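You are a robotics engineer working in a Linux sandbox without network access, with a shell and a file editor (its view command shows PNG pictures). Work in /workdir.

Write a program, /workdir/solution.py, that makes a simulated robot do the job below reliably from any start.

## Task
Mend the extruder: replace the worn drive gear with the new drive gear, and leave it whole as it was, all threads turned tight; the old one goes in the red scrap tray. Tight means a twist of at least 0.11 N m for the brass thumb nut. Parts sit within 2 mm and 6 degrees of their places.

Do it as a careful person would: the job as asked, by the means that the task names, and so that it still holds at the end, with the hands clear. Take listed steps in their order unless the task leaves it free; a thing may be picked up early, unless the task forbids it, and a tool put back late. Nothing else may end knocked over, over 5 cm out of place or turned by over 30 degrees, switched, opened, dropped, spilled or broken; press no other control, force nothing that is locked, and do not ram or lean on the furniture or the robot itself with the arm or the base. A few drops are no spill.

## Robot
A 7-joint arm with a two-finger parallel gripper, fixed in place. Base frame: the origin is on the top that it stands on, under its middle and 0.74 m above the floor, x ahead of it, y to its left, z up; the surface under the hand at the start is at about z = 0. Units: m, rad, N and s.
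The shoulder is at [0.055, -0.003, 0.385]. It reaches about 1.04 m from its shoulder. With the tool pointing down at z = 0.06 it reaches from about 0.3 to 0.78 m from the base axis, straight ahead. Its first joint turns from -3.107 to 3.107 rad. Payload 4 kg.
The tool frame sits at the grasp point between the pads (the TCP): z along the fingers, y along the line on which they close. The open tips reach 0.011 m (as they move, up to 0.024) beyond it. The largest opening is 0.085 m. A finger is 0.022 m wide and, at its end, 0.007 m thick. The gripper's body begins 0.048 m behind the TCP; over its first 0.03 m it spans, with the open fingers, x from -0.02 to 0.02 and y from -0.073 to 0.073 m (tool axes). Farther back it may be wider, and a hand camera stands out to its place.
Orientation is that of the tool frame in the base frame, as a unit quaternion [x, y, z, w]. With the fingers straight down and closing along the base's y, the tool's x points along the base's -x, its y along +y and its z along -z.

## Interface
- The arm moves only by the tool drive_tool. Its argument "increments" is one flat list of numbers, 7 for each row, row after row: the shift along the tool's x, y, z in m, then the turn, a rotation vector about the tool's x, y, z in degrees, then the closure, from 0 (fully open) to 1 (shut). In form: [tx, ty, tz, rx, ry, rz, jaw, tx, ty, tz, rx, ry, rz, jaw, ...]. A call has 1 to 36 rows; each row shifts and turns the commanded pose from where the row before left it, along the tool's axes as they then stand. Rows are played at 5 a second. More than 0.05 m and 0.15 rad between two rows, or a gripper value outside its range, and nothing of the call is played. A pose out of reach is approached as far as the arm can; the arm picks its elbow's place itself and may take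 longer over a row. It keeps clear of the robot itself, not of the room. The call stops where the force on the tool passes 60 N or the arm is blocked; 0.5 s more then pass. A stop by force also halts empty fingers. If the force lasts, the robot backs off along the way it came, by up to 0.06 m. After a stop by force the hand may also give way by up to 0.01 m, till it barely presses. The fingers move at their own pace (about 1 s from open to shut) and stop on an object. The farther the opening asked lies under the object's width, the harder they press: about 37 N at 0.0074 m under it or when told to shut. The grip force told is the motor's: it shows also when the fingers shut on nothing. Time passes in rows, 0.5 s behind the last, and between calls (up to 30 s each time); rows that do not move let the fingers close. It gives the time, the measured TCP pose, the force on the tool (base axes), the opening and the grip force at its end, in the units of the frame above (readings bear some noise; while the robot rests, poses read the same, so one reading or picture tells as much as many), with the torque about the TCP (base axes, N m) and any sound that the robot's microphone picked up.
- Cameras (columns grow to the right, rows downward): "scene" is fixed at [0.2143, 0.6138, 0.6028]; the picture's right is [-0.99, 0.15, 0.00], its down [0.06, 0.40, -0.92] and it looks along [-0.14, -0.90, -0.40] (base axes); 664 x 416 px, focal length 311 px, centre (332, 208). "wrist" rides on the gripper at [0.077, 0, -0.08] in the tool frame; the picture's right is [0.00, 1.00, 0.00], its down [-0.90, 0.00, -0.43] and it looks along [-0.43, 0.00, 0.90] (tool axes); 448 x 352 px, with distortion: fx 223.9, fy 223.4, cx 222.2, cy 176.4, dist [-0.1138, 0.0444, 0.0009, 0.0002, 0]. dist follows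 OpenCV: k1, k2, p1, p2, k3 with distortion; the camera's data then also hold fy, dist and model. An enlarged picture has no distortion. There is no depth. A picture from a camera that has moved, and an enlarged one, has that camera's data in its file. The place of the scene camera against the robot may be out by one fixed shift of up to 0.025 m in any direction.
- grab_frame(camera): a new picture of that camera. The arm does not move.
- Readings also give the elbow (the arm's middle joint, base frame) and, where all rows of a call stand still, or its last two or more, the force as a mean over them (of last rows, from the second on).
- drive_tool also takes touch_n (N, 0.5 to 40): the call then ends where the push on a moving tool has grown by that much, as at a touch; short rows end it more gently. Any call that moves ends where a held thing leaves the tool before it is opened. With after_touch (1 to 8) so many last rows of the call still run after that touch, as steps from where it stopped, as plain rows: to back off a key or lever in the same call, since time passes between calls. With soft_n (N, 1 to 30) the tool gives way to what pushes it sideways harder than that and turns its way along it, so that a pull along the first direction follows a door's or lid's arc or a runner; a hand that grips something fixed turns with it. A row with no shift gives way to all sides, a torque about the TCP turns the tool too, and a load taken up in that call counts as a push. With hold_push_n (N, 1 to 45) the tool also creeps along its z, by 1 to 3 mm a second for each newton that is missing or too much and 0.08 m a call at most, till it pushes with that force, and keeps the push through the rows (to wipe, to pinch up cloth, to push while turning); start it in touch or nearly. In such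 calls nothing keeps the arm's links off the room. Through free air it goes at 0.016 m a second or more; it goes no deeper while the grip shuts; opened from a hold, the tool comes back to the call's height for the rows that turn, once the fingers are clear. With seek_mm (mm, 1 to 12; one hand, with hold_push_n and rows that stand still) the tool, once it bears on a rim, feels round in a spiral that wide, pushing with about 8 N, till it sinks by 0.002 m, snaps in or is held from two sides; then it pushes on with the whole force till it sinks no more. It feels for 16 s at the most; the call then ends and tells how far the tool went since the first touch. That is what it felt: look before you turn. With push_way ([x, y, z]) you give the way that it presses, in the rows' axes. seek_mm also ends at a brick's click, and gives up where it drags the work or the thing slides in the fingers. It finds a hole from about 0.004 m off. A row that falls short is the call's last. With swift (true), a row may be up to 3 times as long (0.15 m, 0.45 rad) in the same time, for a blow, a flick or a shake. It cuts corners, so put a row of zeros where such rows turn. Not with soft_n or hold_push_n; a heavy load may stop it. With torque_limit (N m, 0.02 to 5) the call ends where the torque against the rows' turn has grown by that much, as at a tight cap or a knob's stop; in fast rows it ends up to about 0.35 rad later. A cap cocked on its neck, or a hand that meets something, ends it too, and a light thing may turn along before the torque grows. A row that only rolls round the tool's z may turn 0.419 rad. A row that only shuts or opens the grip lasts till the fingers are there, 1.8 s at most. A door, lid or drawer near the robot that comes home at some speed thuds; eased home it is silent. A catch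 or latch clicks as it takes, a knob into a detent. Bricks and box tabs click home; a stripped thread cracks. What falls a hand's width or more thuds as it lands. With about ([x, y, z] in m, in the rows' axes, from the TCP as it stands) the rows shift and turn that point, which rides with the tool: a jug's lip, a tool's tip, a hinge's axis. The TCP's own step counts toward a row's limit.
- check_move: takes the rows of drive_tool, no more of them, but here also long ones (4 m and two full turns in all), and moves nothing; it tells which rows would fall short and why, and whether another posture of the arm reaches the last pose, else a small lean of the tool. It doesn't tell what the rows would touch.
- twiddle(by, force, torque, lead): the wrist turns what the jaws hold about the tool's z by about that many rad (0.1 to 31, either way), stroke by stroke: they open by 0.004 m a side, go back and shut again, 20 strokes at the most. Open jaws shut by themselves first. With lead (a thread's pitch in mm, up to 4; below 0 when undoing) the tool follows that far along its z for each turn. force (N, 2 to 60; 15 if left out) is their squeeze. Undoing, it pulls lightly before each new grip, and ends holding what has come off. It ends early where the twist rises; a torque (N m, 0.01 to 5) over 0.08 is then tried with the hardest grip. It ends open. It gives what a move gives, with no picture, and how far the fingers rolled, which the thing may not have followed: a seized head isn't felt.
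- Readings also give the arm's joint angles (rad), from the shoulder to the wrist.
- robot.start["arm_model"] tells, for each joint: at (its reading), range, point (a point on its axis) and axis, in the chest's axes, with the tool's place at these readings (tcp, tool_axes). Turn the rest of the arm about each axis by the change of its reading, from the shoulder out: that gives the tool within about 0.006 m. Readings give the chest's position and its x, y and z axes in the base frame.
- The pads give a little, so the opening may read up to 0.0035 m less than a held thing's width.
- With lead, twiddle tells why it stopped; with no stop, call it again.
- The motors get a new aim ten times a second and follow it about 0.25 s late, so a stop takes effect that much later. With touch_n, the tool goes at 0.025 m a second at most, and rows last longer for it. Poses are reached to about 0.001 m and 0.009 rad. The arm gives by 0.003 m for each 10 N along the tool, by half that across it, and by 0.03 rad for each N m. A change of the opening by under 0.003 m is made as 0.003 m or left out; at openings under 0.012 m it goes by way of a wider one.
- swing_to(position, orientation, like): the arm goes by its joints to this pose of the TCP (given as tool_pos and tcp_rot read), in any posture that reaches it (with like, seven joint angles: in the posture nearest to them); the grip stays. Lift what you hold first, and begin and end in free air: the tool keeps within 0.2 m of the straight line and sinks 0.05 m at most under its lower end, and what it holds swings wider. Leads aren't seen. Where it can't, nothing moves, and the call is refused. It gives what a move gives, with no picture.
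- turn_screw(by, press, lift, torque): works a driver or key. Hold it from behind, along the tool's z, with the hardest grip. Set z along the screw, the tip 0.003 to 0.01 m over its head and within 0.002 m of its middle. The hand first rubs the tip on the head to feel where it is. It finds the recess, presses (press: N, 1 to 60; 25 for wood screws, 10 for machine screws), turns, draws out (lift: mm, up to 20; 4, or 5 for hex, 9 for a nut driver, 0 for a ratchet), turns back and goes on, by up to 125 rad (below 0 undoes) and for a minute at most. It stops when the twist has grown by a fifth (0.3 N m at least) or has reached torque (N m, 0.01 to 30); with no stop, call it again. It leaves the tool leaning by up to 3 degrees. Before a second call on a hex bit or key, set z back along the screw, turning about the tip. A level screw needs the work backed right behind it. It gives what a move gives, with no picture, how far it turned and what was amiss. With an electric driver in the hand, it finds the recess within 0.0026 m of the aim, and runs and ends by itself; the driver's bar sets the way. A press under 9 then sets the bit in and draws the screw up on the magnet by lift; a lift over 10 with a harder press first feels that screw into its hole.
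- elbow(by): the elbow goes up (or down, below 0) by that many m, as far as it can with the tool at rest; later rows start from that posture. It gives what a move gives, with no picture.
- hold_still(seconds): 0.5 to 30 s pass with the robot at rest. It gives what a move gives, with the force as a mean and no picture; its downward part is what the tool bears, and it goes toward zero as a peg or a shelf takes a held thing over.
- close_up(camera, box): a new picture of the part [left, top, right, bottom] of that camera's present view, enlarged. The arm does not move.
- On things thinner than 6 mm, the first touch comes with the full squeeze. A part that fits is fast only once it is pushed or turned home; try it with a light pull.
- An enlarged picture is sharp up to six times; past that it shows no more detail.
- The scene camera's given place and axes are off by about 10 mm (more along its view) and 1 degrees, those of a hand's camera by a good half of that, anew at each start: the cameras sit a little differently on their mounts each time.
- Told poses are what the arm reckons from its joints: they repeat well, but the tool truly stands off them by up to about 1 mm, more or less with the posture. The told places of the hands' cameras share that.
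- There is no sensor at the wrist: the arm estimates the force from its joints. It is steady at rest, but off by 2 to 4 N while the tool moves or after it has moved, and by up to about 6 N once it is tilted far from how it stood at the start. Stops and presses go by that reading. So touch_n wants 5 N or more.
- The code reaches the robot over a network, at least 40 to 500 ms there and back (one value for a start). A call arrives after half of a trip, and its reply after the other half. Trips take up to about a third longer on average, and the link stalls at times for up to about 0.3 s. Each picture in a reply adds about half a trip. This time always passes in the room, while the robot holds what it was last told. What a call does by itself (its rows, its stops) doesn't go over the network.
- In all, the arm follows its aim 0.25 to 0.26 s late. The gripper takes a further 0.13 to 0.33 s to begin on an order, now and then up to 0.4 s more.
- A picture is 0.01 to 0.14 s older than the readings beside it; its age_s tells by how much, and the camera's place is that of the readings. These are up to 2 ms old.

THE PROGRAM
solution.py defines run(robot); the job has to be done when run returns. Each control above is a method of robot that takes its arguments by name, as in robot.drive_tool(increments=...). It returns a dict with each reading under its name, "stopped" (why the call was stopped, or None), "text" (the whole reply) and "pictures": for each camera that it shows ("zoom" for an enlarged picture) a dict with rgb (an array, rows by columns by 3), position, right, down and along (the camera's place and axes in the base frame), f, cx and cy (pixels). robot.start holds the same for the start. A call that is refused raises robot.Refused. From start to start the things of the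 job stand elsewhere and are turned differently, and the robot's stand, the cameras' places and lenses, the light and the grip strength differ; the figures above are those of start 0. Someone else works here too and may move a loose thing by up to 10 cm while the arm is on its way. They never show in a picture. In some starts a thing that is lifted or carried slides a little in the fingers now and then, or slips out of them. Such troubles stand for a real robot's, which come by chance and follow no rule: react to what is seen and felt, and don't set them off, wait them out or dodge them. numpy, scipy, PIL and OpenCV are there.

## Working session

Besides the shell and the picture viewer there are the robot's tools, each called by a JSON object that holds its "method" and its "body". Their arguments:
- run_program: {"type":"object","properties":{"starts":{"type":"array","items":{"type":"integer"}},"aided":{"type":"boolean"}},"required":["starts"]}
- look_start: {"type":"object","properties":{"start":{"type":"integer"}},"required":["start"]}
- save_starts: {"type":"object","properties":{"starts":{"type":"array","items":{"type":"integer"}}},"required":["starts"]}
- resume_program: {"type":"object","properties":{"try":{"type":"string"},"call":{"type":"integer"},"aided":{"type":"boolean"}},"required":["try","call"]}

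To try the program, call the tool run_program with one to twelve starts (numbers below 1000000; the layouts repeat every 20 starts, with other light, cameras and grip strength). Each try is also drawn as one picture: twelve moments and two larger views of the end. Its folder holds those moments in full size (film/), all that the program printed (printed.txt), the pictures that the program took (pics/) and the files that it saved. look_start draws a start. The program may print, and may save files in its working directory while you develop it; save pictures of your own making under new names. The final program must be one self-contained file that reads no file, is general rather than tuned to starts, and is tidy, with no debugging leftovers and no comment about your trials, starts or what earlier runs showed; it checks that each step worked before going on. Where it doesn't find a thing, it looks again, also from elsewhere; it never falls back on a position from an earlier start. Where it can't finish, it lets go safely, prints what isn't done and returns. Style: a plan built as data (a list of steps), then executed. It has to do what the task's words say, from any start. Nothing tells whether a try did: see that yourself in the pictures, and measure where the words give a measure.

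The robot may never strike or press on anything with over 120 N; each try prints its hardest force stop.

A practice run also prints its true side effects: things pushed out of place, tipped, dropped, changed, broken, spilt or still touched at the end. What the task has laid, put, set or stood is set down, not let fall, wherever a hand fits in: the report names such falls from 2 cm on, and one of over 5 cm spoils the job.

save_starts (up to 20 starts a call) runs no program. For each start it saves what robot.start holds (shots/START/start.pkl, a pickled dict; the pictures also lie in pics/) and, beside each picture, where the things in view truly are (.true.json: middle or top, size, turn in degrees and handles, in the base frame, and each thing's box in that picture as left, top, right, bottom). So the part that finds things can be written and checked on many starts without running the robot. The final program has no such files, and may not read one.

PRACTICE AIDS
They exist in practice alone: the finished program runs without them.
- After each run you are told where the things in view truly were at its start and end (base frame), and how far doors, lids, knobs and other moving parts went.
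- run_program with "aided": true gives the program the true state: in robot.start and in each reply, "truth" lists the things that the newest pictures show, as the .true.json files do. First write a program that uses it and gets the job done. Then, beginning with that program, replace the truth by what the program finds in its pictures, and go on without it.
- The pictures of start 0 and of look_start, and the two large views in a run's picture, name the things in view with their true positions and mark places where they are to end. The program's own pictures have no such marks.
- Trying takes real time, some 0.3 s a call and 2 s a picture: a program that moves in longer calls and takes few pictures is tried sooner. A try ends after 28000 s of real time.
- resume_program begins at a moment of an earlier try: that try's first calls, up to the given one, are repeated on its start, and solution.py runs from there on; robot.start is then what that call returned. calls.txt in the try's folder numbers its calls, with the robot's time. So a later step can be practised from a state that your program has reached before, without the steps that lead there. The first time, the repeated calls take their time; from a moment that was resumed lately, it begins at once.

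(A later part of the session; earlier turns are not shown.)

```bash
cd /workdir && cat src/e_job.py
```

```text
# ---------------------------------------------------------------- the job
# The extruder's frame has its origin on the bench under the motor shaft; -y is the open side,
# where the tray stands. The hand keeps its camera over that side.

STUD = 15.5 * MM
STUD_TOP = 96 * MM
SHAFT_TOP = 60 * MM
COVER_TOP = 84 * MM
PITCH = 0.7 * MM
TIGHT = 0.13  # N m, a little over what is asked
SEARCH_Z = 0.42
TRAVEL_Z = 0.14
GOOD_MATCH = 0.62
WORK_YAW = np.pi
BENCH_YAWS = np.radians(np.arange(180, 331, 10))
STROKE_START, STROKE_ROWS, STROKE_ROW = np.radians(160), 6, np.radians(24)
STROKE_TURNS = STROKE_ROWS * STROKE_ROW / (2 * np.pi)
LEANS = np.radians([-28, 62])
PAD_CORNER = np.array([11 * MM, 0.0, 24 * MM])
VIEWPOINTS = [(0.0, -0.09, 0.22, 215), (0.04, -0.10, 0.24, 270), (-0.08, -0.10, 0.24, 180),
              (0.10, -0.08, 0.24, 240), (-0.05, -0.06, 0.32, 300), (0.0, -0.12, 0.32, 170)]


@dataclass(eq=False)
class Part:
    name: str
    shape: Shape
    seat: tuple  # of its underside, in the extruder's frame
    entry_z: float  # the top of the stud or shaft that it goes on
    place: str = "seat"  # or "bench", "hand", "tray", "lost"
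    pose: Pose = None  # on the bench, as last seen
    hold: Pose = None  # in the tool's frame
    tight_z: float = None  # a nut's top as it was found


class Job:
    def __init__(self, robot):
        self.arm = Arm(robot)
        self.origin, self.yaw, self.tray = None, 0.0, None
        self.parts = {part.name: part for part in (
            Part("front nut", NUT, (-STUD, -STUD, COVER_TOP), STUD_TOP),
            Part("rear nut", NUT, (STUD, STUD, COVER_TOP), STUD_TOP),
            Part("fan", FAN, (0, 0, 74 * MM), STUD_TOP),
            Part("heat sink", SINK, (0, 0, 64 * MM), STUD_TOP),
            Part("worn gear", GEAR, (0, 0, 48 * MM), SHAFT_TOP),
            Part("new gear", GEAR, (0, 0, 48 * MM), SHAFT_TOP, "lost"))}

    def at(self, x, y, z):
        return self.origin + about_z(self.yaw) @ np.array([x, y, z])

    def tool(self, yaw):
        return pointing_down(self.yaw + yaw)

    def seated(self, part):
        return Pose(self.at(*part.seat) + part.shape.height * UP, about_z(self.yaw))

    # -- getting about

    def rise(self, z=TRAVEL_Z):
        if self.arm.aim[2] < z - MM:
            self.arm.go(at_height(self.arm.aim, z), step=0.02)

    def travel(self, point, axes=None, z=TRAVEL_Z, opening=None):
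        self.rise()
        self.arm.go(at_height(point, z), axes, opening=opening, rest=1)

    def stand_back(self, viewpoint=VIEWPOINTS[0]):
        """Goes to a viewpoint in a fresh posture and maps the bench from there."""
        *position, yaw = viewpoint
        self.rise()
        self.arm.take_posture(self.at(*position), self.yaw + np.radians(yaw))
        return self.bench()

    def bench(self):
        return Bench(self.arm.frame(), self.origin)

    # -- finding things

    def look_for(self, shape, guess, reach, spread=np.pi, slack=MM):
        """The shape's pose within reach of the guess and slack of its height, or None."""
        view = self.arm.close_up(guess.position, 1.35 * shape.width + 2 * reach)
        if view is None:
            return None
        pose = view.search(shape, guess, reach, spread)
        if pose.score < GOOD_MATCH or abs(pose.position[2] - guess.position[2]) > slack + 0.035 * (view.eye[2] - guess.position[2]):
            return None
        pose.view = view
        return pose

    def look_on_bench(self, part, guess, reach):
        """The part's pose on the bench near the guess, or None."""
        shape = part.shape
        pose = self.look_for(shape, guess, reach)
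        if pose is None or (shape is GEAR and is_brass(pose.view, pose) != (part.name == "new gear")):
            return None
        turn = wrap(heading(pose.axes) - heading(guess.axes), shape.period)
        return Pose(pose.view.along_sight(pose.position, shape.height), about_z(turn) @ guess.axes, pose.score)

    def find_extruder(self):
        arm = self.arm
        self.rise(SEARCH_Z)
        first = azimuth(arm.aim)
        for turn in (0.0, 0.6, -0.6, 1.2, -1.2, 0.3, -0.3, 1.8, -1.8):
            side = float(np.clip(first + turn, -2.2, 2.2))
            lookout = SHOULDER + np.array([0.42 * np.cos(side), 0.42 * np.sin(side), SEARCH_Z])
            arm.take_posture(lookout, side)
            for spot in Bench(arm.frame(), arm.position, 0.5).teal_things()[:10]:
                pose = self.look_for_cover(at_height(spot, COVER_TOP))
                if pose and self.confirm_extruder(pose):
                    return
                if pose:
                    arm.take_posture(lookout, side)
        raise Unfinished("the extruder was not found")

    def look_for_cover(self, point):
        """The fan with its nuts within a few centimetres of the point, or None."""
        view = self.arm.close_up(point, 0.13)
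        if view is None:
            return None
        hub = view.search(HUB, Pose(point, np.eye(3)), 0.04)
        pose = view.search(COVER, Pose(view.along_sight(hub.position, COVER_TOP), np.eye(3)), 2 * MM)
        if pose.score < GOOD_MATCH or abs(pose.position[2] - COVER_TOP) > 0.025:
            return None
        return Pose(view.along_sight(pose.position, COVER_TOP), pose.axes)

    def confirm_extruder(self, pose):
        """Looks again from above, which a printed picture fails, and finds the open side by the tray."""
        side = azimuth(pose.position)
        for turn, back in ((0.0, 0.0), (0.7, 0.0), (-0.7, 0.0), (0.0, 0.08)):
            self.arm.go(at_height(pose.position - back * about_z(side)[:, 0], 0.36), pointing_down(side + turn), rest=1)
            again = self.look_for_cover(pose.position)
            if again is None or apart(again.position, pose.position) > 0.025:
                return False
            self.tray = Bench(self.arm.frame(), again.position).tray()
            if self.tray:
                self.origin, self.yaw = at_height(again.position, 0.0), heading(again.axes)
                if (self.tray.position - self.origin) @ again.axes @ [1, 1, 0] > 0:
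                    self.yaw += np.pi
                return True
        raise Unfinished("the scrap tray was not found")

    def calibrate(self):
        """Finds the extruder's exact place and the camera's true mount from views all round the fan."""
        arm, sightings = self.arm, []
        arm.take_posture(self.at(0, -0.03, 0.36), self.yaw + np.radians(215))
        for x, y, z, yaw in ((0, -0.03, 0.26, 215), (0, -0.02, 0.24, 180), (0, 0, 0.14, 180), (0.04, 0, 0.14, 180),
                             (-0.01, -0.04, 0.14, 180), (0, 0, 0.14, 230), (0, 0, 0.14, 290)):
            arm.go(self.at(x, y, z), self.tool(np.radians(yaw)), rest=2)
            guess = Pose(self.at(0, 0, COVER_TOP), about_z(self.yaw))
            pose = self.look_for(COVER, guess, 0.015, 0.05, slack=0.025)
            if pose:
                sightings.append((pose.view, pose.view.axes.T @ (pose.position - pose.view.eye),
                                  pose.view.axes.T @ pose.axes[:, 0]))
                arm.mount, self.origin, self.yaw, misfit = adjust(sightings, arm.mount, self.origin, self.yaw)
        if len(sightings) < 5 or misfit > 0.5 * MM:
            raise Unfinished("the extruder could not be measured")

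    def spot_part(self, part, bench):
        """Looks closely at what in the bench map might be the part."""
        things = bench.things(part.shape)
        if part.pose:
            things.sort(key=lambda thing: max(apart(thing[0], part.pose.position) - 0.11, 0) * 3 - thing[1])
        axes = part.pose.axes if part.pose else np.eye(3)
        for point, _ in things[:6]:
            pose = self.look_on_bench(part, Pose(point, axes), 0.012)
            if pose:
                part.pose, part.place = pose, "bench"
                return True
        return False

    def find(self, part):
        for viewpoint in VIEWPOINTS:
            if self.spot_part(part, self.stand_back(viewpoint)):
                return
        raise Unfinished(f"the {part.name} was not found")

    def find_tray(self):
        for viewpoint in VIEWPOINTS:
            self.tray = self.stand_back(viewpoint).tray()
            if self.tray:
                return
        raise Unfinished("the scrap tray was not found")

    def trace(self, part):
        """Finds a part that has slipped out of the fingers."""
        seat = self.seated(part)
        part.pose = Pose(self.arm.position, part.pose.axes if part.pose else seat.axes)
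        self.travel(seat.position, self.tool(WORK_YAW), opening=0.06)
        if self.on_seat(part, 6 * MM if part.shape is NUT else 2 * MM):
            part.place = "seat"
        else:
            self.find(part)

    def on_seat(self, part, slack):
        """The part's pose if it is seen on its stud or shaft, no more than slack over its seat."""
        seat = self.seated(part)
        pose = self.look_for(part.shape, Pose(seat.position + slack / 3 * UP, seat.axes), 4 * MM,
                             np.pi if part.shape.round else 0.05, slack)
        if pose is None:
            return None
        sight = pose.position - pose.view.eye
        on_axis = pose.view.eye + sight * (sight[:2] @ (seat.position - pose.view.eye)[:2]) / (sight[:2] @ sight[:2])
        if apart(on_axis, seat.position) > 1.5 * MM or not -2 * MM < on_axis[2] - seat.position[2] < slack:
            return None
        return Pose(on_axis, pose.axes, pose.score)

    # -- room for the hand

    def hand_room(self, bench, points, yaw, shape, without=None):
        """The least gap between the open hand, down at each point, and what stands around it."""
        axes = self.tool(yaw)
        half = (shape.width + shape.gap) / 2 + 4 * MM
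        own = shape.width * (0.5 if shape.round else 0.71) + 6 * MM
        gaps = [np.full(len(points), 0.02)]
        for side in (-1, 1):
            gaps.append(bench.room(points + side * half * axes[:, 1], without, own) - 0.012)
            gaps.append(bench.room(points + side * (half + 0.02) * axes[:, 1], without, own) + 0.004)
            for offset, radius in (([0, side * (half + 0.025), 0], 0.022), ([0.077, side * 0.025, 0], 0.028)):
                gaps.append(np.linalg.norm((points + axes @ offset - self.origin)[:, :2], axis=1) - radius - 0.028)
        wrist = np.abs(wrap(self.yaw + yaw - np.arctan2(points[:, 1], points[:, 0] - SHOULDER[0])))
        return np.where(wrist < 2.6, np.min(gaps, axis=0), -1.0)

    def free_spot(self, part, bench):
        """Where, and with which turn of the hand, to set the part down."""
        points = bench.grid[::3, ::3].reshape(-1, 3)
        local = (points - self.origin) @ about_z(self.yaw)
        own = part.shape.width * (0.5 if part.shape.round else 0.71)
        fit = np.minimum(bench.room(points) - own, 0.018)
        for other in self.parts.values():
            if other is not part and other.place == "bench":
                gap = np.linalg.norm((points - other.pose.position)[:, :2], axis=1) - own - other.shape.width * 0.71
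                fit = np.minimum(fit, gap - 0.008)
        reach = np.linalg.norm(points[:, :2], axis=1)
        cost = (0.05 * np.linalg.norm(local - [0, -0.06, 0], axis=1) + 0.1 * np.maximum(local[:, 1], 0)
                + 0.5 * np.maximum(0.33 - reach, 0) + 0.5 * np.maximum(reach - 0.7, 0))
        yaws = np.radians([180, 225, 270])
        merit = np.array([np.minimum(fit, self.hand_room(bench, points, yaw, part.shape)) - cost - 0.001 * k
                          for k, yaw in enumerate(yaws)])
        k, best = np.unravel_index(merit.argmax(), merit.shape)
        if merit[k, best] + cost[best] < 0:
            raise Unfinished(f"there is no room for the {part.name}")
        return points[best], yaws[k]

    def grip_yaw(self, part, bench):
        """The turn of the hand that has most room around the part."""
        if part.shape.round:
            yaws = BENCH_YAWS
        else:
            yaws = np.radians(170) + (heading(part.pose.axes) - self.yaw - np.radians(170)) % (np.pi / 2)
            yaws = [yaw for yaw in (yaws, yaws + np.pi / 2) if yaw < np.radians(335)]
        now = (heading(self.arm.aim_axes) - self.yaw) % (2 * np.pi)
        point = part.pose.position
        return max(yaws, key=lambda yaw: self.hand_room(bench, point[None], yaw, part.shape, point)[0]
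                   - 0.004 * abs(yaw - now))

    # -- picking up and setting down

    def take(self, part, pose):
        """Shuts the fingers on a part that is known to be at the pose."""
        arm = self.arm
        if not arm.grip(part.shape.width):
            arm.set_opening(part.shape.width + part.shape.gap)
            return False
        part.place = "hand"
        part.hold = Pose(arm.axes.T @ (pose.position - arm.position), arm.axes.T @ pose.axes)
        return True

    def pick_up(self, part):
        """Takes the part from the bench, looking afresh at each stage of the way down."""
        arm, shape = self.arm, part.shape
        for _ in range(6):
            self.travel(part.pose.position, opening=shape.width + shape.gap + 0.01)
            pose, bench = self.look_on_bench(part, part.pose, 0.012), self.bench()
            if pose is None:
                if not self.spot_part(part, bench):
                    self.find(part)
                continue
            part.pose = pose
            yaw = self.grip_yaw(part, bench)
            self.travel(pose.position, self.tool(yaw))
            arm.go(at_height(pose.position, shape.grip_z + 0.025), opening=shape.width + shape.gap + 4 * MM, rest=1)
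            pose = self.look_on_bench(part, pose, 5 * MM)
            if pose is None:
                continue
            arm.go(at_height(pose.position, arm.aim[2]))
            if arm.lower(shape.grip_z, 4 * MM) and arm.position[2] > shape.grip_z + 2 * MM:
                continue
            arm.rest()
            pose = self.look_on_bench(part, pose, 3 * MM)
            if pose is None:
                continue
            if apart(pose.position, arm.position) > 0.4 * MM:
                arm.go(arm.aim + 0.7 * at_height(pose.position - arm.position, 0.0))
            if self.take(part, pose):
                pose = self.look_on_bench(part, pose, 3 * MM)
                if pose:
                    part.pose = pose
                    part.hold = Pose(arm.axes.T @ (pose.position - arm.position), arm.axes.T @ pose.axes)
                return
        raise Unfinished(f"the {part.name} could not be picked up")

    def held_pose(self, part):
        arm = self.arm
        return Pose(arm.position + arm.axes @ part.hold.position, arm.axes @ part.hold.axes)

    def check_grip(self, part):
        """Looks at the held part and notes where it has slid to; tells by how much it leans."""
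        arm, shape = self.arm, part.shape
        guess = self.held_pose(part)
        view = arm.close_up(guess.position, 1.35 * shape.width + 0.01)
        found = view.search(shape, guess, 6 * MM, np.pi if shape.round else 0.03)
< truncated lines 312-323 >
...5)
        if not arm.lower(touch_z - 8 * MM):
            raise Unfinished(f"the {part.name} did not come to stand")
        pose = self.held_pose(part)
        part.pose = Pose(at_height(pose.position, floor_z + shape.height), about_z(heading(pose.axes)))
        part.place = "bench"
        arm.set_opening(shape.width + shape.gap)
        self.rise()

    def park(self, part, spot=None):
        """Sets the held part on a free spot of the bench."""
        self.rise()
        for _ in range(4):
            point, yaw = spot or self.free_spot(part, self.bench())
            self.travel(point, self.tool(yaw))
            if self.bench().room(point) > part.shape.width * (0.5 if part.shape.round else 0.71):
                return self.set_down(part)
            spot = None
        raise Unfinished(f"there is no room for the {part.name}")

    # -- righting a part that has fallen over

    def tipping_spot(self, part, bench):
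        """Where, and with which turn of the hand, there is room and reach to lean the hand both ways."""
        points = bench.grid[::3, ::3].reshape(-1, 3)
        yaws, merit = np.radians(np.arange(90, 201, 10)), []
        for yaw in yaws:
            ahead, side = self.tool(yaw)[:, 0], self.tool(yaw)[:, 1]
            gaps = [np.full(len(points), 0.012)]
            gaps += [bench.room(points + along * ahead + across * side) - 0.016
                     for along in (0.01, -0.03) for across in np.linspace(-1, 1, 3) * (part.shape.width / 2 + 0.006)]
            for along, radius in ((0.107, 0.035), (0.05, 0.05), (-0.06, 0.06), (-0.14, 0.05), (-0.22, 0.05)):
                local = (points + along * ahead - self.origin) @ about_z(self.yaw)
                gaps += [np.linalg.norm(local, axis=1) - radius - 0.032, 0.05 - radius - local[:, 1]]
            wrist = np.linalg.norm((points - 0.28 * ahead)[:, :2], axis=1)
            gaps += [0.2 * (wrist - 0.31), 0.2 * (0.62 - wrist)]
            merit.append(np.min(gaps, axis=0) - 0.002 * abs(yaw - np.pi)
                         - 0.01 * np.linalg.norm(points - self.at(0, -0.11, 0), axis=1))
        k, best = np.unravel_index(np.argmax(merit), np.shape(merit))
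        if merit[k][best] < -0.012:
            raise Unfinished(f"there is no room to turn the {part.name} over")
        return points[best], yaws[k]

    def tip_over(self, shape, spot, yaw, before, after):
        """Gives the part at the spot a quarter turn, which takes its middle from one height to the other."""
        arm, wide = self.arm, shape.width + shape.gap + 2 * MM
        first, last = (self.tool(yaw) @ rotation([0, lean, 0]) for lean in LEANS)
        corner = spot + max(14.5 * MM - after, 3 * MM) * self.tool(yaw)[:, 0]
        low = corner - first @ PAD_CORNER + 1.5 * MM * UP
        arm.go(low + 0.024 * UP, first, opening=wide)
        arm.lower(low[2], 3 * MM)
        gripped = arm.grip(shape.width)
        if gripped:
            middle = first.T @ (at_height(spot, before) - arm.aim)
            arm.go(at_height(spot, 0.04) - first @ middle)
            arm.go(at_height(spot, 0.04) - last @ middle, last, rest=1)
            arm.lower(after - 4 * MM - (last @ middle)[2])
        arm.set_opening(wide)
        arm.go(arm.aim + 0.035 * UP, step=0.02)
        return gripped

    # -- the nuts

    def over_nut(self, nut):
        """Puts the open fingers round the nut, ready for a stroke."""
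        seat = self.at(*nut.seat)
        self.travel(seat, self.tool(STROKE_START), opening=NUT.width + NUT.gap)
        self.arm.go(seat + (NUT.grip_z + 0.016) * UP)
        if self.arm.lower(seat[2] + NUT.grip_z, 4 * MM) and self.arm.position[2] > seat[2] + NUT.grip_z + 2 * MM:
            raise Unfinished(f"the fingers do not fit round the {nut.name}")
        self.arm.rest()

    def rolls(self, way, opening, rows=STROKE_ROWS):
        return [(NO_MOVE, way * STROKE_ROW * UP, opening)] * rows

    def strokes(self, count, way, press=0.0):
        """Turns the nut stroke by stroke, off (way 1) or on (way -1); begins and ends open."""
        wide = NUT.width + NUT.gap
        push = [(-press * UP, NO_MOVE, 0.0)] if press else []
        ease = [(press * UP, NO_MOVE, wide)] if press else []
        turn = [(NO_MOVE, NO_MOVE, 0.0)] + push + self.rolls(way, 0.0) + [(NO_MOVE, NO_MOVE, wide)] + ease
        back = self.rolls(-way, wide)
        stroke = turn + back if way > 0 else back + turn
        for done in range(0, count, 2):
            if not self.arm.play(stroke * min(2, count - done)):
                raise Unfinished(f"the nut's stroke was stopped ({self.arm.stopped})")

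    def nut_top(self, nut):
        self.arm.rest()
        pose = self.on_seat(nut, 0.013)
        if pose is None:
            raise Unfinished(f"the {nut.name} is not on its stud")
        return pose.position[2]

    def comes_off(self, nut):
        """Grips the nut and pulls lightly; keeps hold of it if it follows."""
        arm = self.arm
        start = arm.aim
        top = at_height(self.at(*nut.seat), self.nut_top(nut))
        arm.go(at_height(start, max(top[2] - NUT.height + NUT.grip_z, start[2])))
        before = arm.aim
        if not self.take(nut, Pose(top, about_z(self.yaw))):
            raise Unfinished(f"the {nut.name} could not be gripped")
        arm.go(before + 4 * MM * UP, rest=2)
        if arm.position[2] - before[2] > 2.6 * MM:
            return True
        arm.go(before)
        nut.place = "seat"
        arm.set_opening(NUT.width + NUT.gap)
        arm.go(start)
        return False

    def unscrew(self, nut):
        self.over_nut(nut)
        if nut.tight_z is None:
            nut.tight_z = self.nut_top(nut)
            self.strokes(12, 1)
        for _ in range(10):
            if self.comes_off(nut):
                return
            self.strokes(2, 1)
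        raise Unfinished(f"the {nut.name} does not come off")

    def twist_nut(self, rows):
        """One tightening stroke; tells the twist that the nut held at its end."""
        arm, wide = self.arm, NUT.width + NUT.gap
        still = [(NO_MOVE, NO_MOVE, 0.0)]
        arm.play(self.rolls(1, wide, rows) + still + self.rolls(-1, 0.0, rows) + 2 * still)
        held = arm.twist
        arm.set_opening(wide)
        return held - arm.twist

    def screw_on(self, nut):
        self.over_nut(nut)
        for _ in range(12):
            turns_left = (self.nut_top(nut) - nut.tight_z) / PITCH
            if turns_left < 1.5:
                break
            self.strokes(int(np.clip((turns_left - 1) / STROKE_TURNS, 1, 4)), -1, 1.5 * MM)
        else:
            raise Unfinished(f"the {nut.name} does not take the thread")
        firm = 0
        for _ in range(14):
            firm = firm + 1 if self.twist_nut(1 if firm else STROKE_ROWS) >= TIGHT else 0
            if firm == 2:
                break
        if firm < 2 or self.nut_top(nut) - nut.tight_z > MM:
            raise Unfinished(f"the {nut.name} did not come tight")
        self.rise()

    # -- taking parts off and putting them on

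    def lift_off(self, part):
        """Takes the part off its studs or shaft."""
        arm, shape = self.arm, part.shape
        if shape is NUT:
            self.unscrew(part)
        else:
            seat = self.at(*part.seat)
            self.travel(seat, self.tool(WORK_YAW), opening=shape.width + shape.gap)
            pose = self.on_seat(part, 2 * MM) or self.seated(part)
            arm.go(seat + (shape.grip_z + 0.016) * UP, step=0.02, rest=1)
            self.reach_down(seat + shape.grip_z * UP)
            if not self.take(part, pose):
                raise Unfinished(f"the {part.name} could not be gripped")
        clear_z = part.entry_z + shape.height + part.hold.position[2] + 4 * MM
        if not arm.move(at_height(arm.aim, clear_z), step=5 * MM):
            raise Unfinished(f"the {part.name} is stuck")
        self.rise()

    def reach_down(self, point):
        """Lowers the open fingers to the point, trying a little to each side if they land on something."""
        arm = self.arm
        above = arm.aim[2]
        for aside in (0.0, 0.8 * MM, -0.8 * MM, 1.6 * MM, -1.6 * MM):
            arm.go(at_height(point + aside * arm.aim_axes[:, 0], above))
            if not arm.lower(point[2], 3 * MM) or arm.position[2] < point[2] + 2 * MM:
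                return
            arm.go(at_height(arm.aim, above))
        raise Unfinished("the fingers do not fit in")

    def fitting_axes(self, part):
        """The tool's axes at which the held part has the turn of its seat."""
        if part.shape.round:
            return self.tool(WORK_YAW)
        turn = heading(self.held_pose(part).axes) - heading(self.arm.axes)
        yaw = np.radians(170) + (-turn - np.radians(170)) % (2 * np.pi)
        while yaw > np.radians(300):
            yaw -= part.shape.period
        return self.tool(yaw)

    def insert(self, part):
        """Lowers the held part onto its studs or shaft; tells whether it went all the way."""
        arm, shape = self.arm, part.shape
        seat = self.seated(part).position
        axes = self.fitting_axes(part)
        entry = at_height(seat, part.entry_z + shape.height)
        self.travel(seat - axes @ part.hold.position, axes)
        for attempt in range(3):
            arm.go(entry + 8 * MM * UP - axes @ part.hold.position, step=0.02, rest=2)
            self.check_grip(part)
            home = seat - axes @ part.hold.position
            slack = 6 * MM if shape is NUT else 1.6 * MM
            arm.go(entry + 3 * MM * UP - axes @ part.hold.position, rest=1)
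            arm.lower(home[2] - 3 * MM)
            if arm.position[2] - home[2] > max(slack, entry[2] - seat[2] - 3 * MM):
                arm.play([(NO_MOVE, NO_MOVE, 0.0)] * 4, hold_push_n=8, seek_mm=2 + attempt)
            if arm.position[2] - home[2] > slack:
                arm.lower(home[2] - 3 * MM)
            if arm.position[2] - home[2] < slack:
                return True
            arm.go(at_height(arm.aim, entry[2] + 8 * MM + part.hold.position[2]), step=5 * MM)
        return False

    def until_done(self, part, action):
        """Does the action, and again after finding the part each time it slips out of the fingers."""
        for _ in range(5):
            try:
                return action(part)
            except Slipped:
                self.trace(part)
        raise Unfinished(f"the {part.name} keeps slipping")

    # -- the steps of the plan

    def take_off(self, part):
        if part.place == "seat":
            spot = self.free_spot(part, self.stand_back())
            self.lift_off(part)
            self.park(part, spot)

    def scrap(self, part):
        self.find_tray()
        if part.place == "seat":
            self.lift_off(part)
        else:
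            self.pick_up(part)
        for _ in range(6):
            self.travel(self.tray.position, self.tool(WORK_YAW))
            tray = self.bench().tray()
            if tray and apart(tray.position, self.arm.position) < 0.012:
                break
            self.tray = tray
            if tray is None:
                self.find_tray()
        else:
            raise Unfinished("the scrap tray could not be reached")
        self.set_down(part, 4 * MM)
        part.place = "tray"

    def put_on(self, part):
        for _ in range(4):
            if part.place == "bench":
                self.stand_back()
                self.pick_up(part)
                if not self.insert(part):
                    self.park(part)
                    continue
                part.place = "seat"
                self.arm.set_opening(part.shape.width + part.shape.gap)
                self.rise()
            if self.on_seat(part, 6 * MM if part.shape is NUT else 2 * MM):
                return self.screw_on(part) if part.shape is NUT else None
            self.trace(part)
        raise Unfinished(f"the {part.name} does not go on")

    def inspect(self):
        self.travel(self.origin, self.tool(WORK_YAW), opening=WIDEST)
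        for name in ("fan", "front nut", "rear nut"):
            if not self.on_seat(self.parts[name], 1.5 * MM):
                raise Unfinished(f"the {name} is not in its place")

    def withdraw(self):
        """Sets down what is held and takes the hand clear."""
        for part in self.parts.values():
            if part.place == "hand" and self.arm.held_width:
                self.park(part)
        if self.origin is not None:
            self.travel(self.at(0, -0.08, 0), z=0.25)


def is_brass(view, pose):
    """Whether the gear at the pose is yellow, on its top or its sides."""
    rings = np.array([circle(radius, 24, z=z)[:, :3] for radius, z in ((4.5, 0), (6.5, -4), (6.5, -9))])
    red, green, blue = view.sample(view.rgb, pose.position + rings * MM).astype(float).transpose(2, 0, 1)
    return bool(np.percentile((green - blue) / (red + 20), 85) > 0.2)


def adjust(sightings, mount, origin, yaw):
    """The camera mount and the extruder's origin and yaw that best explain the sightings, and their misfit."""
    def misfits(x):
        rows = [x[:6] * 0.014]
        for view, middle, side in sightings:
            view.set_mount(x[:6])
            point, way = view.eye + view.axes @ middle, view.axes @ side
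            rows.append([*view.along_sight(point, COVER_TOP)[:2] - x[6:8], 0.15 * (point[2] - COVER_TOP),
                         0.03 * wrap(np.arctan2(way[1], way[0]) - x[8])])
        return np.concatenate(rows) / MM

    result = least_squares(misfits, [*mount, *origin[:2], yaw], x_scale=MM)
    return result.x[:6], at_height(result.x[6:8], 0.0), result.x[8], np.sqrt(np.mean(result.fun[6:] ** 2)) * MM


PLAN = [
    ("find the extruder", Job.find_extruder, None),
    ("measure the extruder", Job.calibrate, None),
    ("find the new gear", Job.find, "new gear"),
    ("take off the front nut", Job.take_off, "front nut"),
    ("take off the rear nut", Job.take_off, "rear nut"),
    ("take off the fan", Job.take_off, "fan"),
    ("take off the heat sink", Job.take_off, "heat sink"),
    ("put the worn gear in the scrap tray", Job.scrap, "worn gear"),
    ("put on the new gear", Job.put_on, "new gear"),
    ("put on the heat sink", Job.put_on, "heat sink"),
    ("put on the fan", Job.put_on, "fan"),
    ("screw on the rear nut", Job.put_on, "rear nut"),
    ("screw on the front nut", Job.put_on, "front nut"),
    ("inspect the extruder", Job.inspect, None),
]


def run(robot):
    job = Job(robot)
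    for number, (title, step, name) in enumerate(PLAN):
        try:
            if name:
                job.until_done(job.parts[name], lambda part: step(job, part))
            else:
                step(job)
        except (Unfinished, robot.Refused) as trouble:
            print(f"Stopped: {trouble}. Not done: {'; '.join(entry[0] for entry in PLAN[number:])}.")
            break
    try:
        job.withdraw()
    except (Unfinished, Slipped, robot.Refused) as trouble:
        print(f"The hand could not be taken clear: {trouble}.")
```

```bash
cd /workdir && sed -n 300,330p src/e_job.py; cat dev/harness.py; cat dev/drop.py
```

```text
        raise Unfinished(f"the {part.name} could not be picked up")

    def held_pose(self, part):
        arm = self.arm
        return Pose(arm.position + arm.axes @ part.hold.position, arm.axes @ part.hold.axes)

    def check_grip(self, part):
        """Looks at the held part and notes where it has slid to; tells by how much it leans."""
        arm, shape = self.arm, part.shape
        guess = self.held_pose(part)
        view = arm.close_up(guess.position, 1.35 * shape.width + 0.01)
        found = view.search(shape, guess, 6 * MM, np.pi if shape.round else 0.03)
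        found = view.refine(shape, found, lift=True, hinge=arm.axes[:, 1])
        if apart(view.along_sight(found.position, guess.position[2]), guess.position) < 0.5 * MM:
            return 0.0
        if found.score > GOOD_MATCH:
            part.hold = Pose(arm.axes.T @ (found.position - arm.position), arm.axes.T @ found.axes)
        return float(np.arccos(np.clip(-part.hold.axes[2, 2], -1, 1)))

    def set_down(self, part, floor_z=0.0):
        """Lowers the held part until it stands, and lets go."""
        arm, shape = self.arm, part.shape
        touch_z = floor_z + shape.height + part.hold.position[2]
        arm.go(at_height(arm.aim, touch_z + 0.014), step=0.025)
        if not arm.lower(touch_z - 8 * MM):
            raise Unfinished(f"the {part.name} did not come to stand")
        pose = self.held_pose(part)
        part.pose = Pose(at_height(pose.position, floor_z + shape.height), about_z(heading(pose.axes)))
        part.place = "bench"
        arm.set_opening(shape.width + shape.gap)
        self.rise()


# ======================= development harness =======================
import pickle, time, traceback, functools
np.set_printoptions(precision=1, suppress=True, linewidth=200)
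_S = dict(t=0.0, n=0, truth=[], depth=0, job=None, fits=[])
def _log(*a):
    with open('log.txt', 'a') as f: print(f"{_S['n']:4d} {_S['t']:6.1f} " + ' ' * _S['depth'], *a, file=f)
def _E(p):
    j = _S['job']
    return (np.asarray(p) if j.origin is None else about_z(j.yaw).T @ (np.asarray(p) - j.origin)) * 1000
_SHORT = {'brass thumb nut': 'nut', 'extruder fan': 'fan', 'extruder heat sink': 'sink', 'worn drive gear': 'worn', 'new drive gear': 'new', 'red scrap tray': 'tray'}
def _truths():
    return [(_SHORT[t['name']], np.array([*t['centre'][:2], t['foot_top_z'][1]]), t['yaw'], t['tilt']) for t in _S['truth'] if t['name'] in _SHORT and 'centre' in t]
def _near(p):
    T = _truths()
    if not T: return ''
    n, c, y, tl = min(T, key=lambda t: np.linalg.norm(t[1] - p))
    return f"true {n} {_E(c)} yaw {(y - np.degrees(_S['job'].yaw) + 180) % 360 - 180:.0f} tilt {tl}"
def _fmt(x):
    if isinstance(x, Part): return x.name
    if isinstance(x, Pose): return f"<{_E(x.position)} {np.degrees(wrap(heading(x.axes) - _S['job'].yaw)):.1f} s{x.score:.2f}>"
    if isinstance(x, Shape): return [k for k, v in globals().items() if v is x][0]
    if isinstance(x, np.ndarray): return str(_E(x)) if x.shape == (3,) else '.'
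    if isinstance(x, (float, np.floating)): return f'{x:.4g}'
    if isinstance(x, tuple): return '(' + ','.join(map(_fmt, x)) + ')'
    if isinstance(x, (Bench, View)): return '.'
    return str(x)
class _Rec:
    def __init__(s, r): s._r = r; s.start = r.start; s.Refused = r.Refused
    def __getattr__(s, name):
        def call(**kw):
            r = getattr(s._r, name)(**kw); _S['n'] += 1; _S['t'] = r.get('time_s', _S['t'])
            if r.get('pictures') and 'truth' in r: _S['truth'] = r['truth']
            if name == 'grab_frame': _log('frame', ' '.join(f"{n}({','.join(str(int(round(v))) for v in _E(c))}{'/%d' % tl if tl else ''})" for n, c, y, tl in _truths()))
            elif name not in ('close_up', 'check_move'):
                known = ('time_s', 'tool_pos', 'tcp_rot', 'wrist_force', 'torque', 'gripper_width', 'gripper_force', 'joint angles', 'elbow', 'chest position', 'chest axes', "joints allow a turn about the tool's z of", 'mean force')
                extra = [l[:60] if "row's line" in l else l[:300] for l in r['text'].split('\n') if l.split(':')[0] not in known]
                R = Rotation.from_quat(r['tcp_rot']).as_matrix()
                _log(f"~{name[:5]} {len(kw.get('increments', [])) // 7} {[k for k in kw if k.endswith(('_n', '_mm'))] or ''} p={_E(r['tool_pos'])} y={np.degrees(heading(R) - _S['job'].yaw) % 360:.1f} F={r['wrist_force']} Tz={r['torque'][2]} w={r['gripper_width'] * 1000:.1f} g={r['gripper_force']} j3={r['joint angles'][2]:.2f}", extra or '')
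            return r
        return call
def _wrap(cls, name, enter=True):
    f = getattr(cls, name)
    @functools.wraps(f)
    def g(self, *a, **k):
        if cls is Job: _S['job'] = self
        head = f"{name}({', '.join(map(_fmt, a))})"
        if enter: _log('>', head)
        _S['depth'] += 1
        try: r = f(self, *a, **k)
        except BaseException as e:
            _S['depth'] -= 1; _log('!', name, repr(e)); raise
        _S['depth'] -= 1
        if r is not None or not enter: _log('=', head if not enter else name, '->', _fmt(r), _near(r.position) if isinstance(r, Pose) else '')
        if name in ('check_grip', 'pick_up', 'take') and a[0].hold is not None:
            _log('  hold', a[0].hold.position * 1000, 'lean %.1f' % np.degrees(np.arcsin(a[0].hold.axes[0, 2])), _fmt(self.held_pose(a[0])), _near(self.held_pose(a[0]).position))
        if name == 'calibrate': _log('  mount', self.arm.mount * 1000, self.origin * 1000, np.degrees(self.yaw))
        return r
    setattr(cls, name, g)
for _n in [n for n, v in vars(Job).items() if callable(v) and not n.startswith('_') and n not in ('at', 'tool', 'seated', 'rise', 'travel', 'bench', 'hand_room', 'held_pose', 'rolls', 'until_done', 'fitting_axes', 'look_for')]:
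    _wrap(Job, _n, _n not in ('look_on_bench', 'on_seat', 'nut_top', 'free_spot', 'grip_yaw', 'look_for_cover', 'twist_nut', 'take', 'check_grip'))
_search = View.search
def _search2(self, shape, guess, reach, spread=np.pi):
    r = _search(self, shape, guess, reach, spread)
    self.n = _S['n']; arm = _S['job'].arm
    _S['fits'].append(dict(n=_S['n'], shape=_fmt(shape), guess=(guess.position, guess.axes), reach=reach, spread=spread, out=(r.position, r.axes, r.score), mount=arm.mount.copy(), truth=_truths(), tool=(arm.position, arm.axes), held=arm.held_width, E=(_S['job'].origin, _S['job'].yaw), pic={k: v for k, v in self.picture.items() if k != 'rgb'}))
    _log('  search', _fmt(shape), _fmt(r), _near(r.position))
    return r
View.search = _search2
PLAN = [(t, getattr(Job, s.__name__), n) for t, s, n in PLAN]
_run = run
def run(robot):
    try: _run(_Rec(robot))
    except BaseException:
        _log(traceback.format_exc()); print(traceback.format_exc()[-120:])
    finally:
        pickle.dump(_S['fits'], open('fits.pkl', 'wb'))
import os, random
_TP = {0: [0.3219, -0.4378, 0.2923], 1: [0.4891, -0.0656, 0.372], 2: [0.4044, -0.3639, 0.3248], 3: [0.2686, 0.4724, 0.2865], 4: [0.4842, 0.2505, 0.3655], 5: [0.3777, -0.3904, 0.3373], 6: [0.3077, 0.345, 0.303], 7: [0.1672, 0.4578, 0.3023], 8: [0.5296, -0.1245, 0.2957], 9: [0.1712, 0.451, 0.3782], 10: [0.478, 0.2578, 0.3762], 11: [0.5314, 0.0665, 0.3096], 12: [0.3123, -0.3956, 0.3126], 13: [0.1066, 0.4474, 0.3333], 14: [0.4477, 0.1037, 0.3881], 15: [0.3995, -0.3689, 0.293], 16: [0.5403, -0.0351, 0.3767], 17: [0.255, -0.3806, 0.3837], 18: [0.1841, 0.4217, 0.374], 19: [0.0898, -0.5188, 0.2829]}
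def _shoot(job, point, tag, size):
    v = job.arm.close_up(point, size)
    if v is not None:
        _S['fits'].append(dict(n=_S['n'], shape='photo', tag=tag, mount=job.arm.mount.copy(), truth=_truths(), raw=_S['truth'], E=(job.origin, job.yaw), point=point, pic={k: x for k, x in v.picture.items() if k != 'rgb'}))
        _log('  photo', tag, _near(point))
def _photos(job, part, point, tag):
    job.rise(0.08); job.arm.go(at_height(point, TRAVEL_Z), job.tool(np.pi), opening=0.06, rest=1)
    _shoot(job, point, tag, 1.35 * part.shape.width + 0.02)
    job.arm.go(at_height(point, TRAVEL_Z), job.tool(np.radians(250)), rest=1)
    _shoot(job, point, tag, 1.35 * part.shape.width + 0.02)
    job.arm.go(at_height(point, 0.065), rest=1)
    _shoot(job, point, tag, 1.35 * part.shape.width + 0.01)
    job.stand_back(); _shoot(job, point, tag, 1.35 * part.shape.width + 0.024)
def flip(job, part):
    spot, yaw = job.tipping_spot(part, job.stand_back())
    job.pick_up(part); job.travel(spot, job.tool(yaw)); job.set_down(part)
    spot = at_height(part.pose.position, 0.0); sh = part.shape
    hs = [sh.height / 2, sh.width / 2] * 3
    for k in range(4):
        job.travel(spot, job.tool(yaw))
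        ok = job.tip_over(sh, spot, yaw, hs[k], hs[k + 1])
        if k < 2 or k == 3: _photos(job, part, at_height(spot, hs[k + 1]), f'{part.name} {k + 1}')
        else: job.rise(0.08)
    part.pose = Pose(at_height(spot, sh.height), part.pose.axes)
    spot = job.free_spot(part, job.stand_back()); job.pick_up(part); job.park(part, spot)
def drop(job, part):
    arm = job.arm; rnd = random.Random(_START * 10 + list(job.parts).index(part.name))
    spot, yaw = job.free_spot(part, job.stand_back())
    if part.name == 'worn gear': spot, yaw = job.tray.position, np.pi
    back = part.name == 'new gear' or (part.name != 'worn gear' and rnd.random() < 0.5)
    if part.place == 'seat': job.lift_off(part)
    else: job.pick_up(part); job.rise()
    seat = job.at(*part.seat)
    if back and part.name != 'new gear': job.travel(spot, job.tool(yaw))
    goal = at_height(seat if back else spot, TRAVEL_Z)
    n = int(np.ceil(np.linalg.norm(goal - arm.aim) / 0.04)); k = rnd.randint(-1, n - 1)
    arm.held_width = None; start = _E(arm.aim)
    w = part.shape.width + 0.004
    arm.play(([(0.003 * UP, NO_MOVE, w)] if k < 0 else []) + [((goal - arm.aim) / n, NO_MOVE, w if i >= k else 0.0) for i in range(n)] + [(NO_MOVE, NO_MOVE, w)] * 8)
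    part.place = 'lost'
    job.stand_back()
    _log('DROP', part.name, 'back' if back else 'out', start, _E(goal), k, n)
    for n_, c, y, tl in _truths():
        if n_ == {'front nut': 'nut', 'rear nut': 'nut', 'fan': 'fan', 'heat sink': 'sink', 'worn gear': 'worn', 'new gear': 'new'}[part.name]:
            _log('LAND', n_, _E(c), tl); _shoot(job, c - 0.005 * UP, 'drop ' + part.name, 1.35 * part.shape.width + 0.024)
_run2 = run
def run(robot):
    global PLAN, _START
    _START = min(_TP, key=lambda s: np.linalg.norm(np.array(_TP[s]) - robot.start['tool_pos']))
    _log('start', _START, os.getcwd())
    if _START in (2, 5, 13):
        PLAN = PLAN[:3] + [('flip', flip, 'new gear')] + PLAN[3:4] + [('flip', flip, 'front nut')] + PLAN[4:6] + [('flip', flip, 'fan')] + PLAN[6:7] + [('flip', flip, 'heat sink')]
    else:
        PLAN = PLAN[:3] + [('drop', drop, n) for n in ('front nut', 'rear nut', 'fan', 'heat sink', 'worn gear', 'new gear')]
    _run2(robot)
```

```bash
cd /workdir && cat dev/photos.py dev/t4.py dev/t5.py; ls runs | tail -30; ls runs/013_start4
```

```text
import pickle,sys,json,glob,numpy as np,cv2,os
def pics(run):
    """map fits -> picture file by camera position and focal length"""
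    out={}
    for j in glob.glob(run+'/pics/*_zoom.json'):
        d=json.load(open(j)); out[(tuple(np.round(d['position'],4)),round(d['f'],1),round(d['cx'],0))]=j[:-4]+'png'
    return out
def load(run):
    P=pics(run); F=pickle.load(open(run+'/fits.pkl','rb'))
    for f in F:
        p=f['pic']; f['file']=P.get((tuple(np.round(p['position'],4)),round(p['f'],1),round(p['cx'],0))); f['run']=run
    return F
def montage(items,cols,out,w=224):
    ims=[]
    for im,t in items:
        im=cv2.imread(im) if isinstance(im,str) else im
        im=cv2.resize(im,(w,w*352//448),interpolation=cv2.INTER_AREA); cv2.putText(im,t,(2,11),0,0.38,(0,0,255),1); ims.append(im)
    while len(ims)%cols: ims.append(ims[0]*0)
    cv2.imwrite(out,np.vstack([np.hstack(ims[i:i+cols]) for i in range(0,len(ims),cols)]))
if __name__=='__main__':
    F=[f for f in load(sys.argv[1]) if f['shape']=='photo' and not f['tag'].endswith('4')]
    montage([(f['file'],f['tag']) for f in F],8,'pics/m.png',230)
import sys; sys.path.insert(0,'.')
from final import *
from photos import load, montage
import final, time
NAME={v:k for k,v in vars(final).items() if isinstance(v,Shape)}
SH={'nut':NUT,'new':GEAR,'worn':GEAR,'fan':FAN,'sink':SINK}
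def view(f):
    return View({**f['pic'],'rgb':cv2.imread(f['file'])[...,::-1].copy()},f['mount'])
def draw(v,shape,pose,k=2):
    im=cv2.resize(v.rgb[...,::-1].copy(),None,fx=k,fy=k,interpolation=cv2.INTER_CUBIC)
    for p in v.pixels(pose.position+shape.outline[:,:3]@pose.axes.T*MM): cv2.circle(im,tuple(int(round((x+.5)*k-.5)) for x in p),1,(255,0,0),-1)
    return im
def cases():
    for s in (2,5,13,0,1,6,7,9,12,18,19):
        for f in load(f'runs/014_start{s}'):
            if f['shape']=='photo' and f['file'] and f['truth']:
                n,c,y,t=min(f['truth'],key=lambda t:np.linalg.norm(t[1]-f['point']))
                if np.linalg.norm(c-f['point'])<0.03 and c[2]>0 and n in SH:
                    r=[r for r in f['raw'] if 'centre' in r and np.allclose(r['centre'][:2],c[:2])][0]
                    yield s,f,n,np.array(r['centre']),t
def stance(n,t):
    sh=SH[n]
    if t<45 or (n=='nut' and t>135): return sh
    if t>135: return FALLEN[sh][-1]
    return FALLEN[sh][0] if sh.round else None
if __name__=='__main__':
    items=[]
    for s,f,n,c,t in cases():
        st=stance(n,t)
        if s==5 and st and st.tips and f['pic']['position'][2]<0.2:
            v=view(f); p=v.search(st,Pose(c+st.height/2*UP,np.eye(3)),4*MM); items.append((draw(v,st,p)[130:-130,180:-180] if st.width<.03 else draw(v,st,p),f'{NAME[st]} {p.score:.2f} {np.round((p.position-c-st.height/2*UP)*1000,1)}'))
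    montage(items,5,'pics/m.png',380)
from t4 import *
from multiprocessing import Pool
import collections, random
C=[(s,f,n,c,t) for s,f,n,c,t in cases()]
for s in (5,):
    C+=[(s,f,'fan',f['point'],180) for f in load(f'runs/014_start{s}') if f['shape']=='photo' and f['tag']=='fan 2']
def one(k):
    s,f,n,c,t=C[k]; v=view(f); st=stance(n,t); out={}
    rnd=np.random.default_rng(k)
    for sh in ([NUT,NUT_ON_EDGE,GEAR,GEAR_ON_SIDE,GEAR_INVERTED] if SH[n].round else [FAN,FAN_INVERTED,SINK,SINK_INVERTED]):
        t0=time.time(); top=at_height(c,c[2]-(st.height/2 if st else .02)+sh.height)
        p=v.search(sh,Pose(top+[*rnd.uniform(-.004,.004,2),0],np.eye(3)),10*MM)
        out[NAME[sh]]=(p.score,(p.position[2]-top[2])/(v.eye[2]-top[2]),apart(v.along_sight(p.position,top[2]),top)*1000,time.time()-t0)
    return (NAME[st] if st else 'edge')+('(w)' if n=='worn' else '')+('' if t in (0,90,180) else f'/{t}'),out
with Pool(8) as P: R=P.map(one,range(len(C)))
G=collections.defaultdict(list)
for k,o in R: G[k].append(o)
for k in sorted(G):
    o=G[k]; own=k.split('/')[0].replace('(w)','')
    txt=' '.join(f"{sh}:{min(x[sh][0] for x in o):.2f}-{max(x[sh][0] for x in o):.2f}" for sh in o[0] if sh!=own)
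    if own in o[0]:
        a=np.array([x[own] for x in o]); print(f"{k} n={len(o)} own {a[:,0].min():.2f}/{np.median(a[:,0]):.2f} dz% {100*a[:,1].mean():.1f}±{100*a[:,1].std():.1f} err {np.median(a[:,2]):.1f}/{a[:,2].max():.1f} t{a[:,3].mean():.1f} |",txt)
    else: print(k,txt)
010_start7
011_start1
011_start11
011_start13
011_start16
011_start19
011_start8
012_start1
012_start11
012_start13
013_start0
013_start1
013_start10
013_start17
013_start2
013_start3
013_start4
013_start5
014_start0
014_start1
014_start12
014_start13
014_start14
014_start18
014_start19
014_start2
014_start5
014_start6
014_start7
014_start9
calls.txt
film
film.png
fits.pkl
log.txt
pics
printed.txt
solution.py
```

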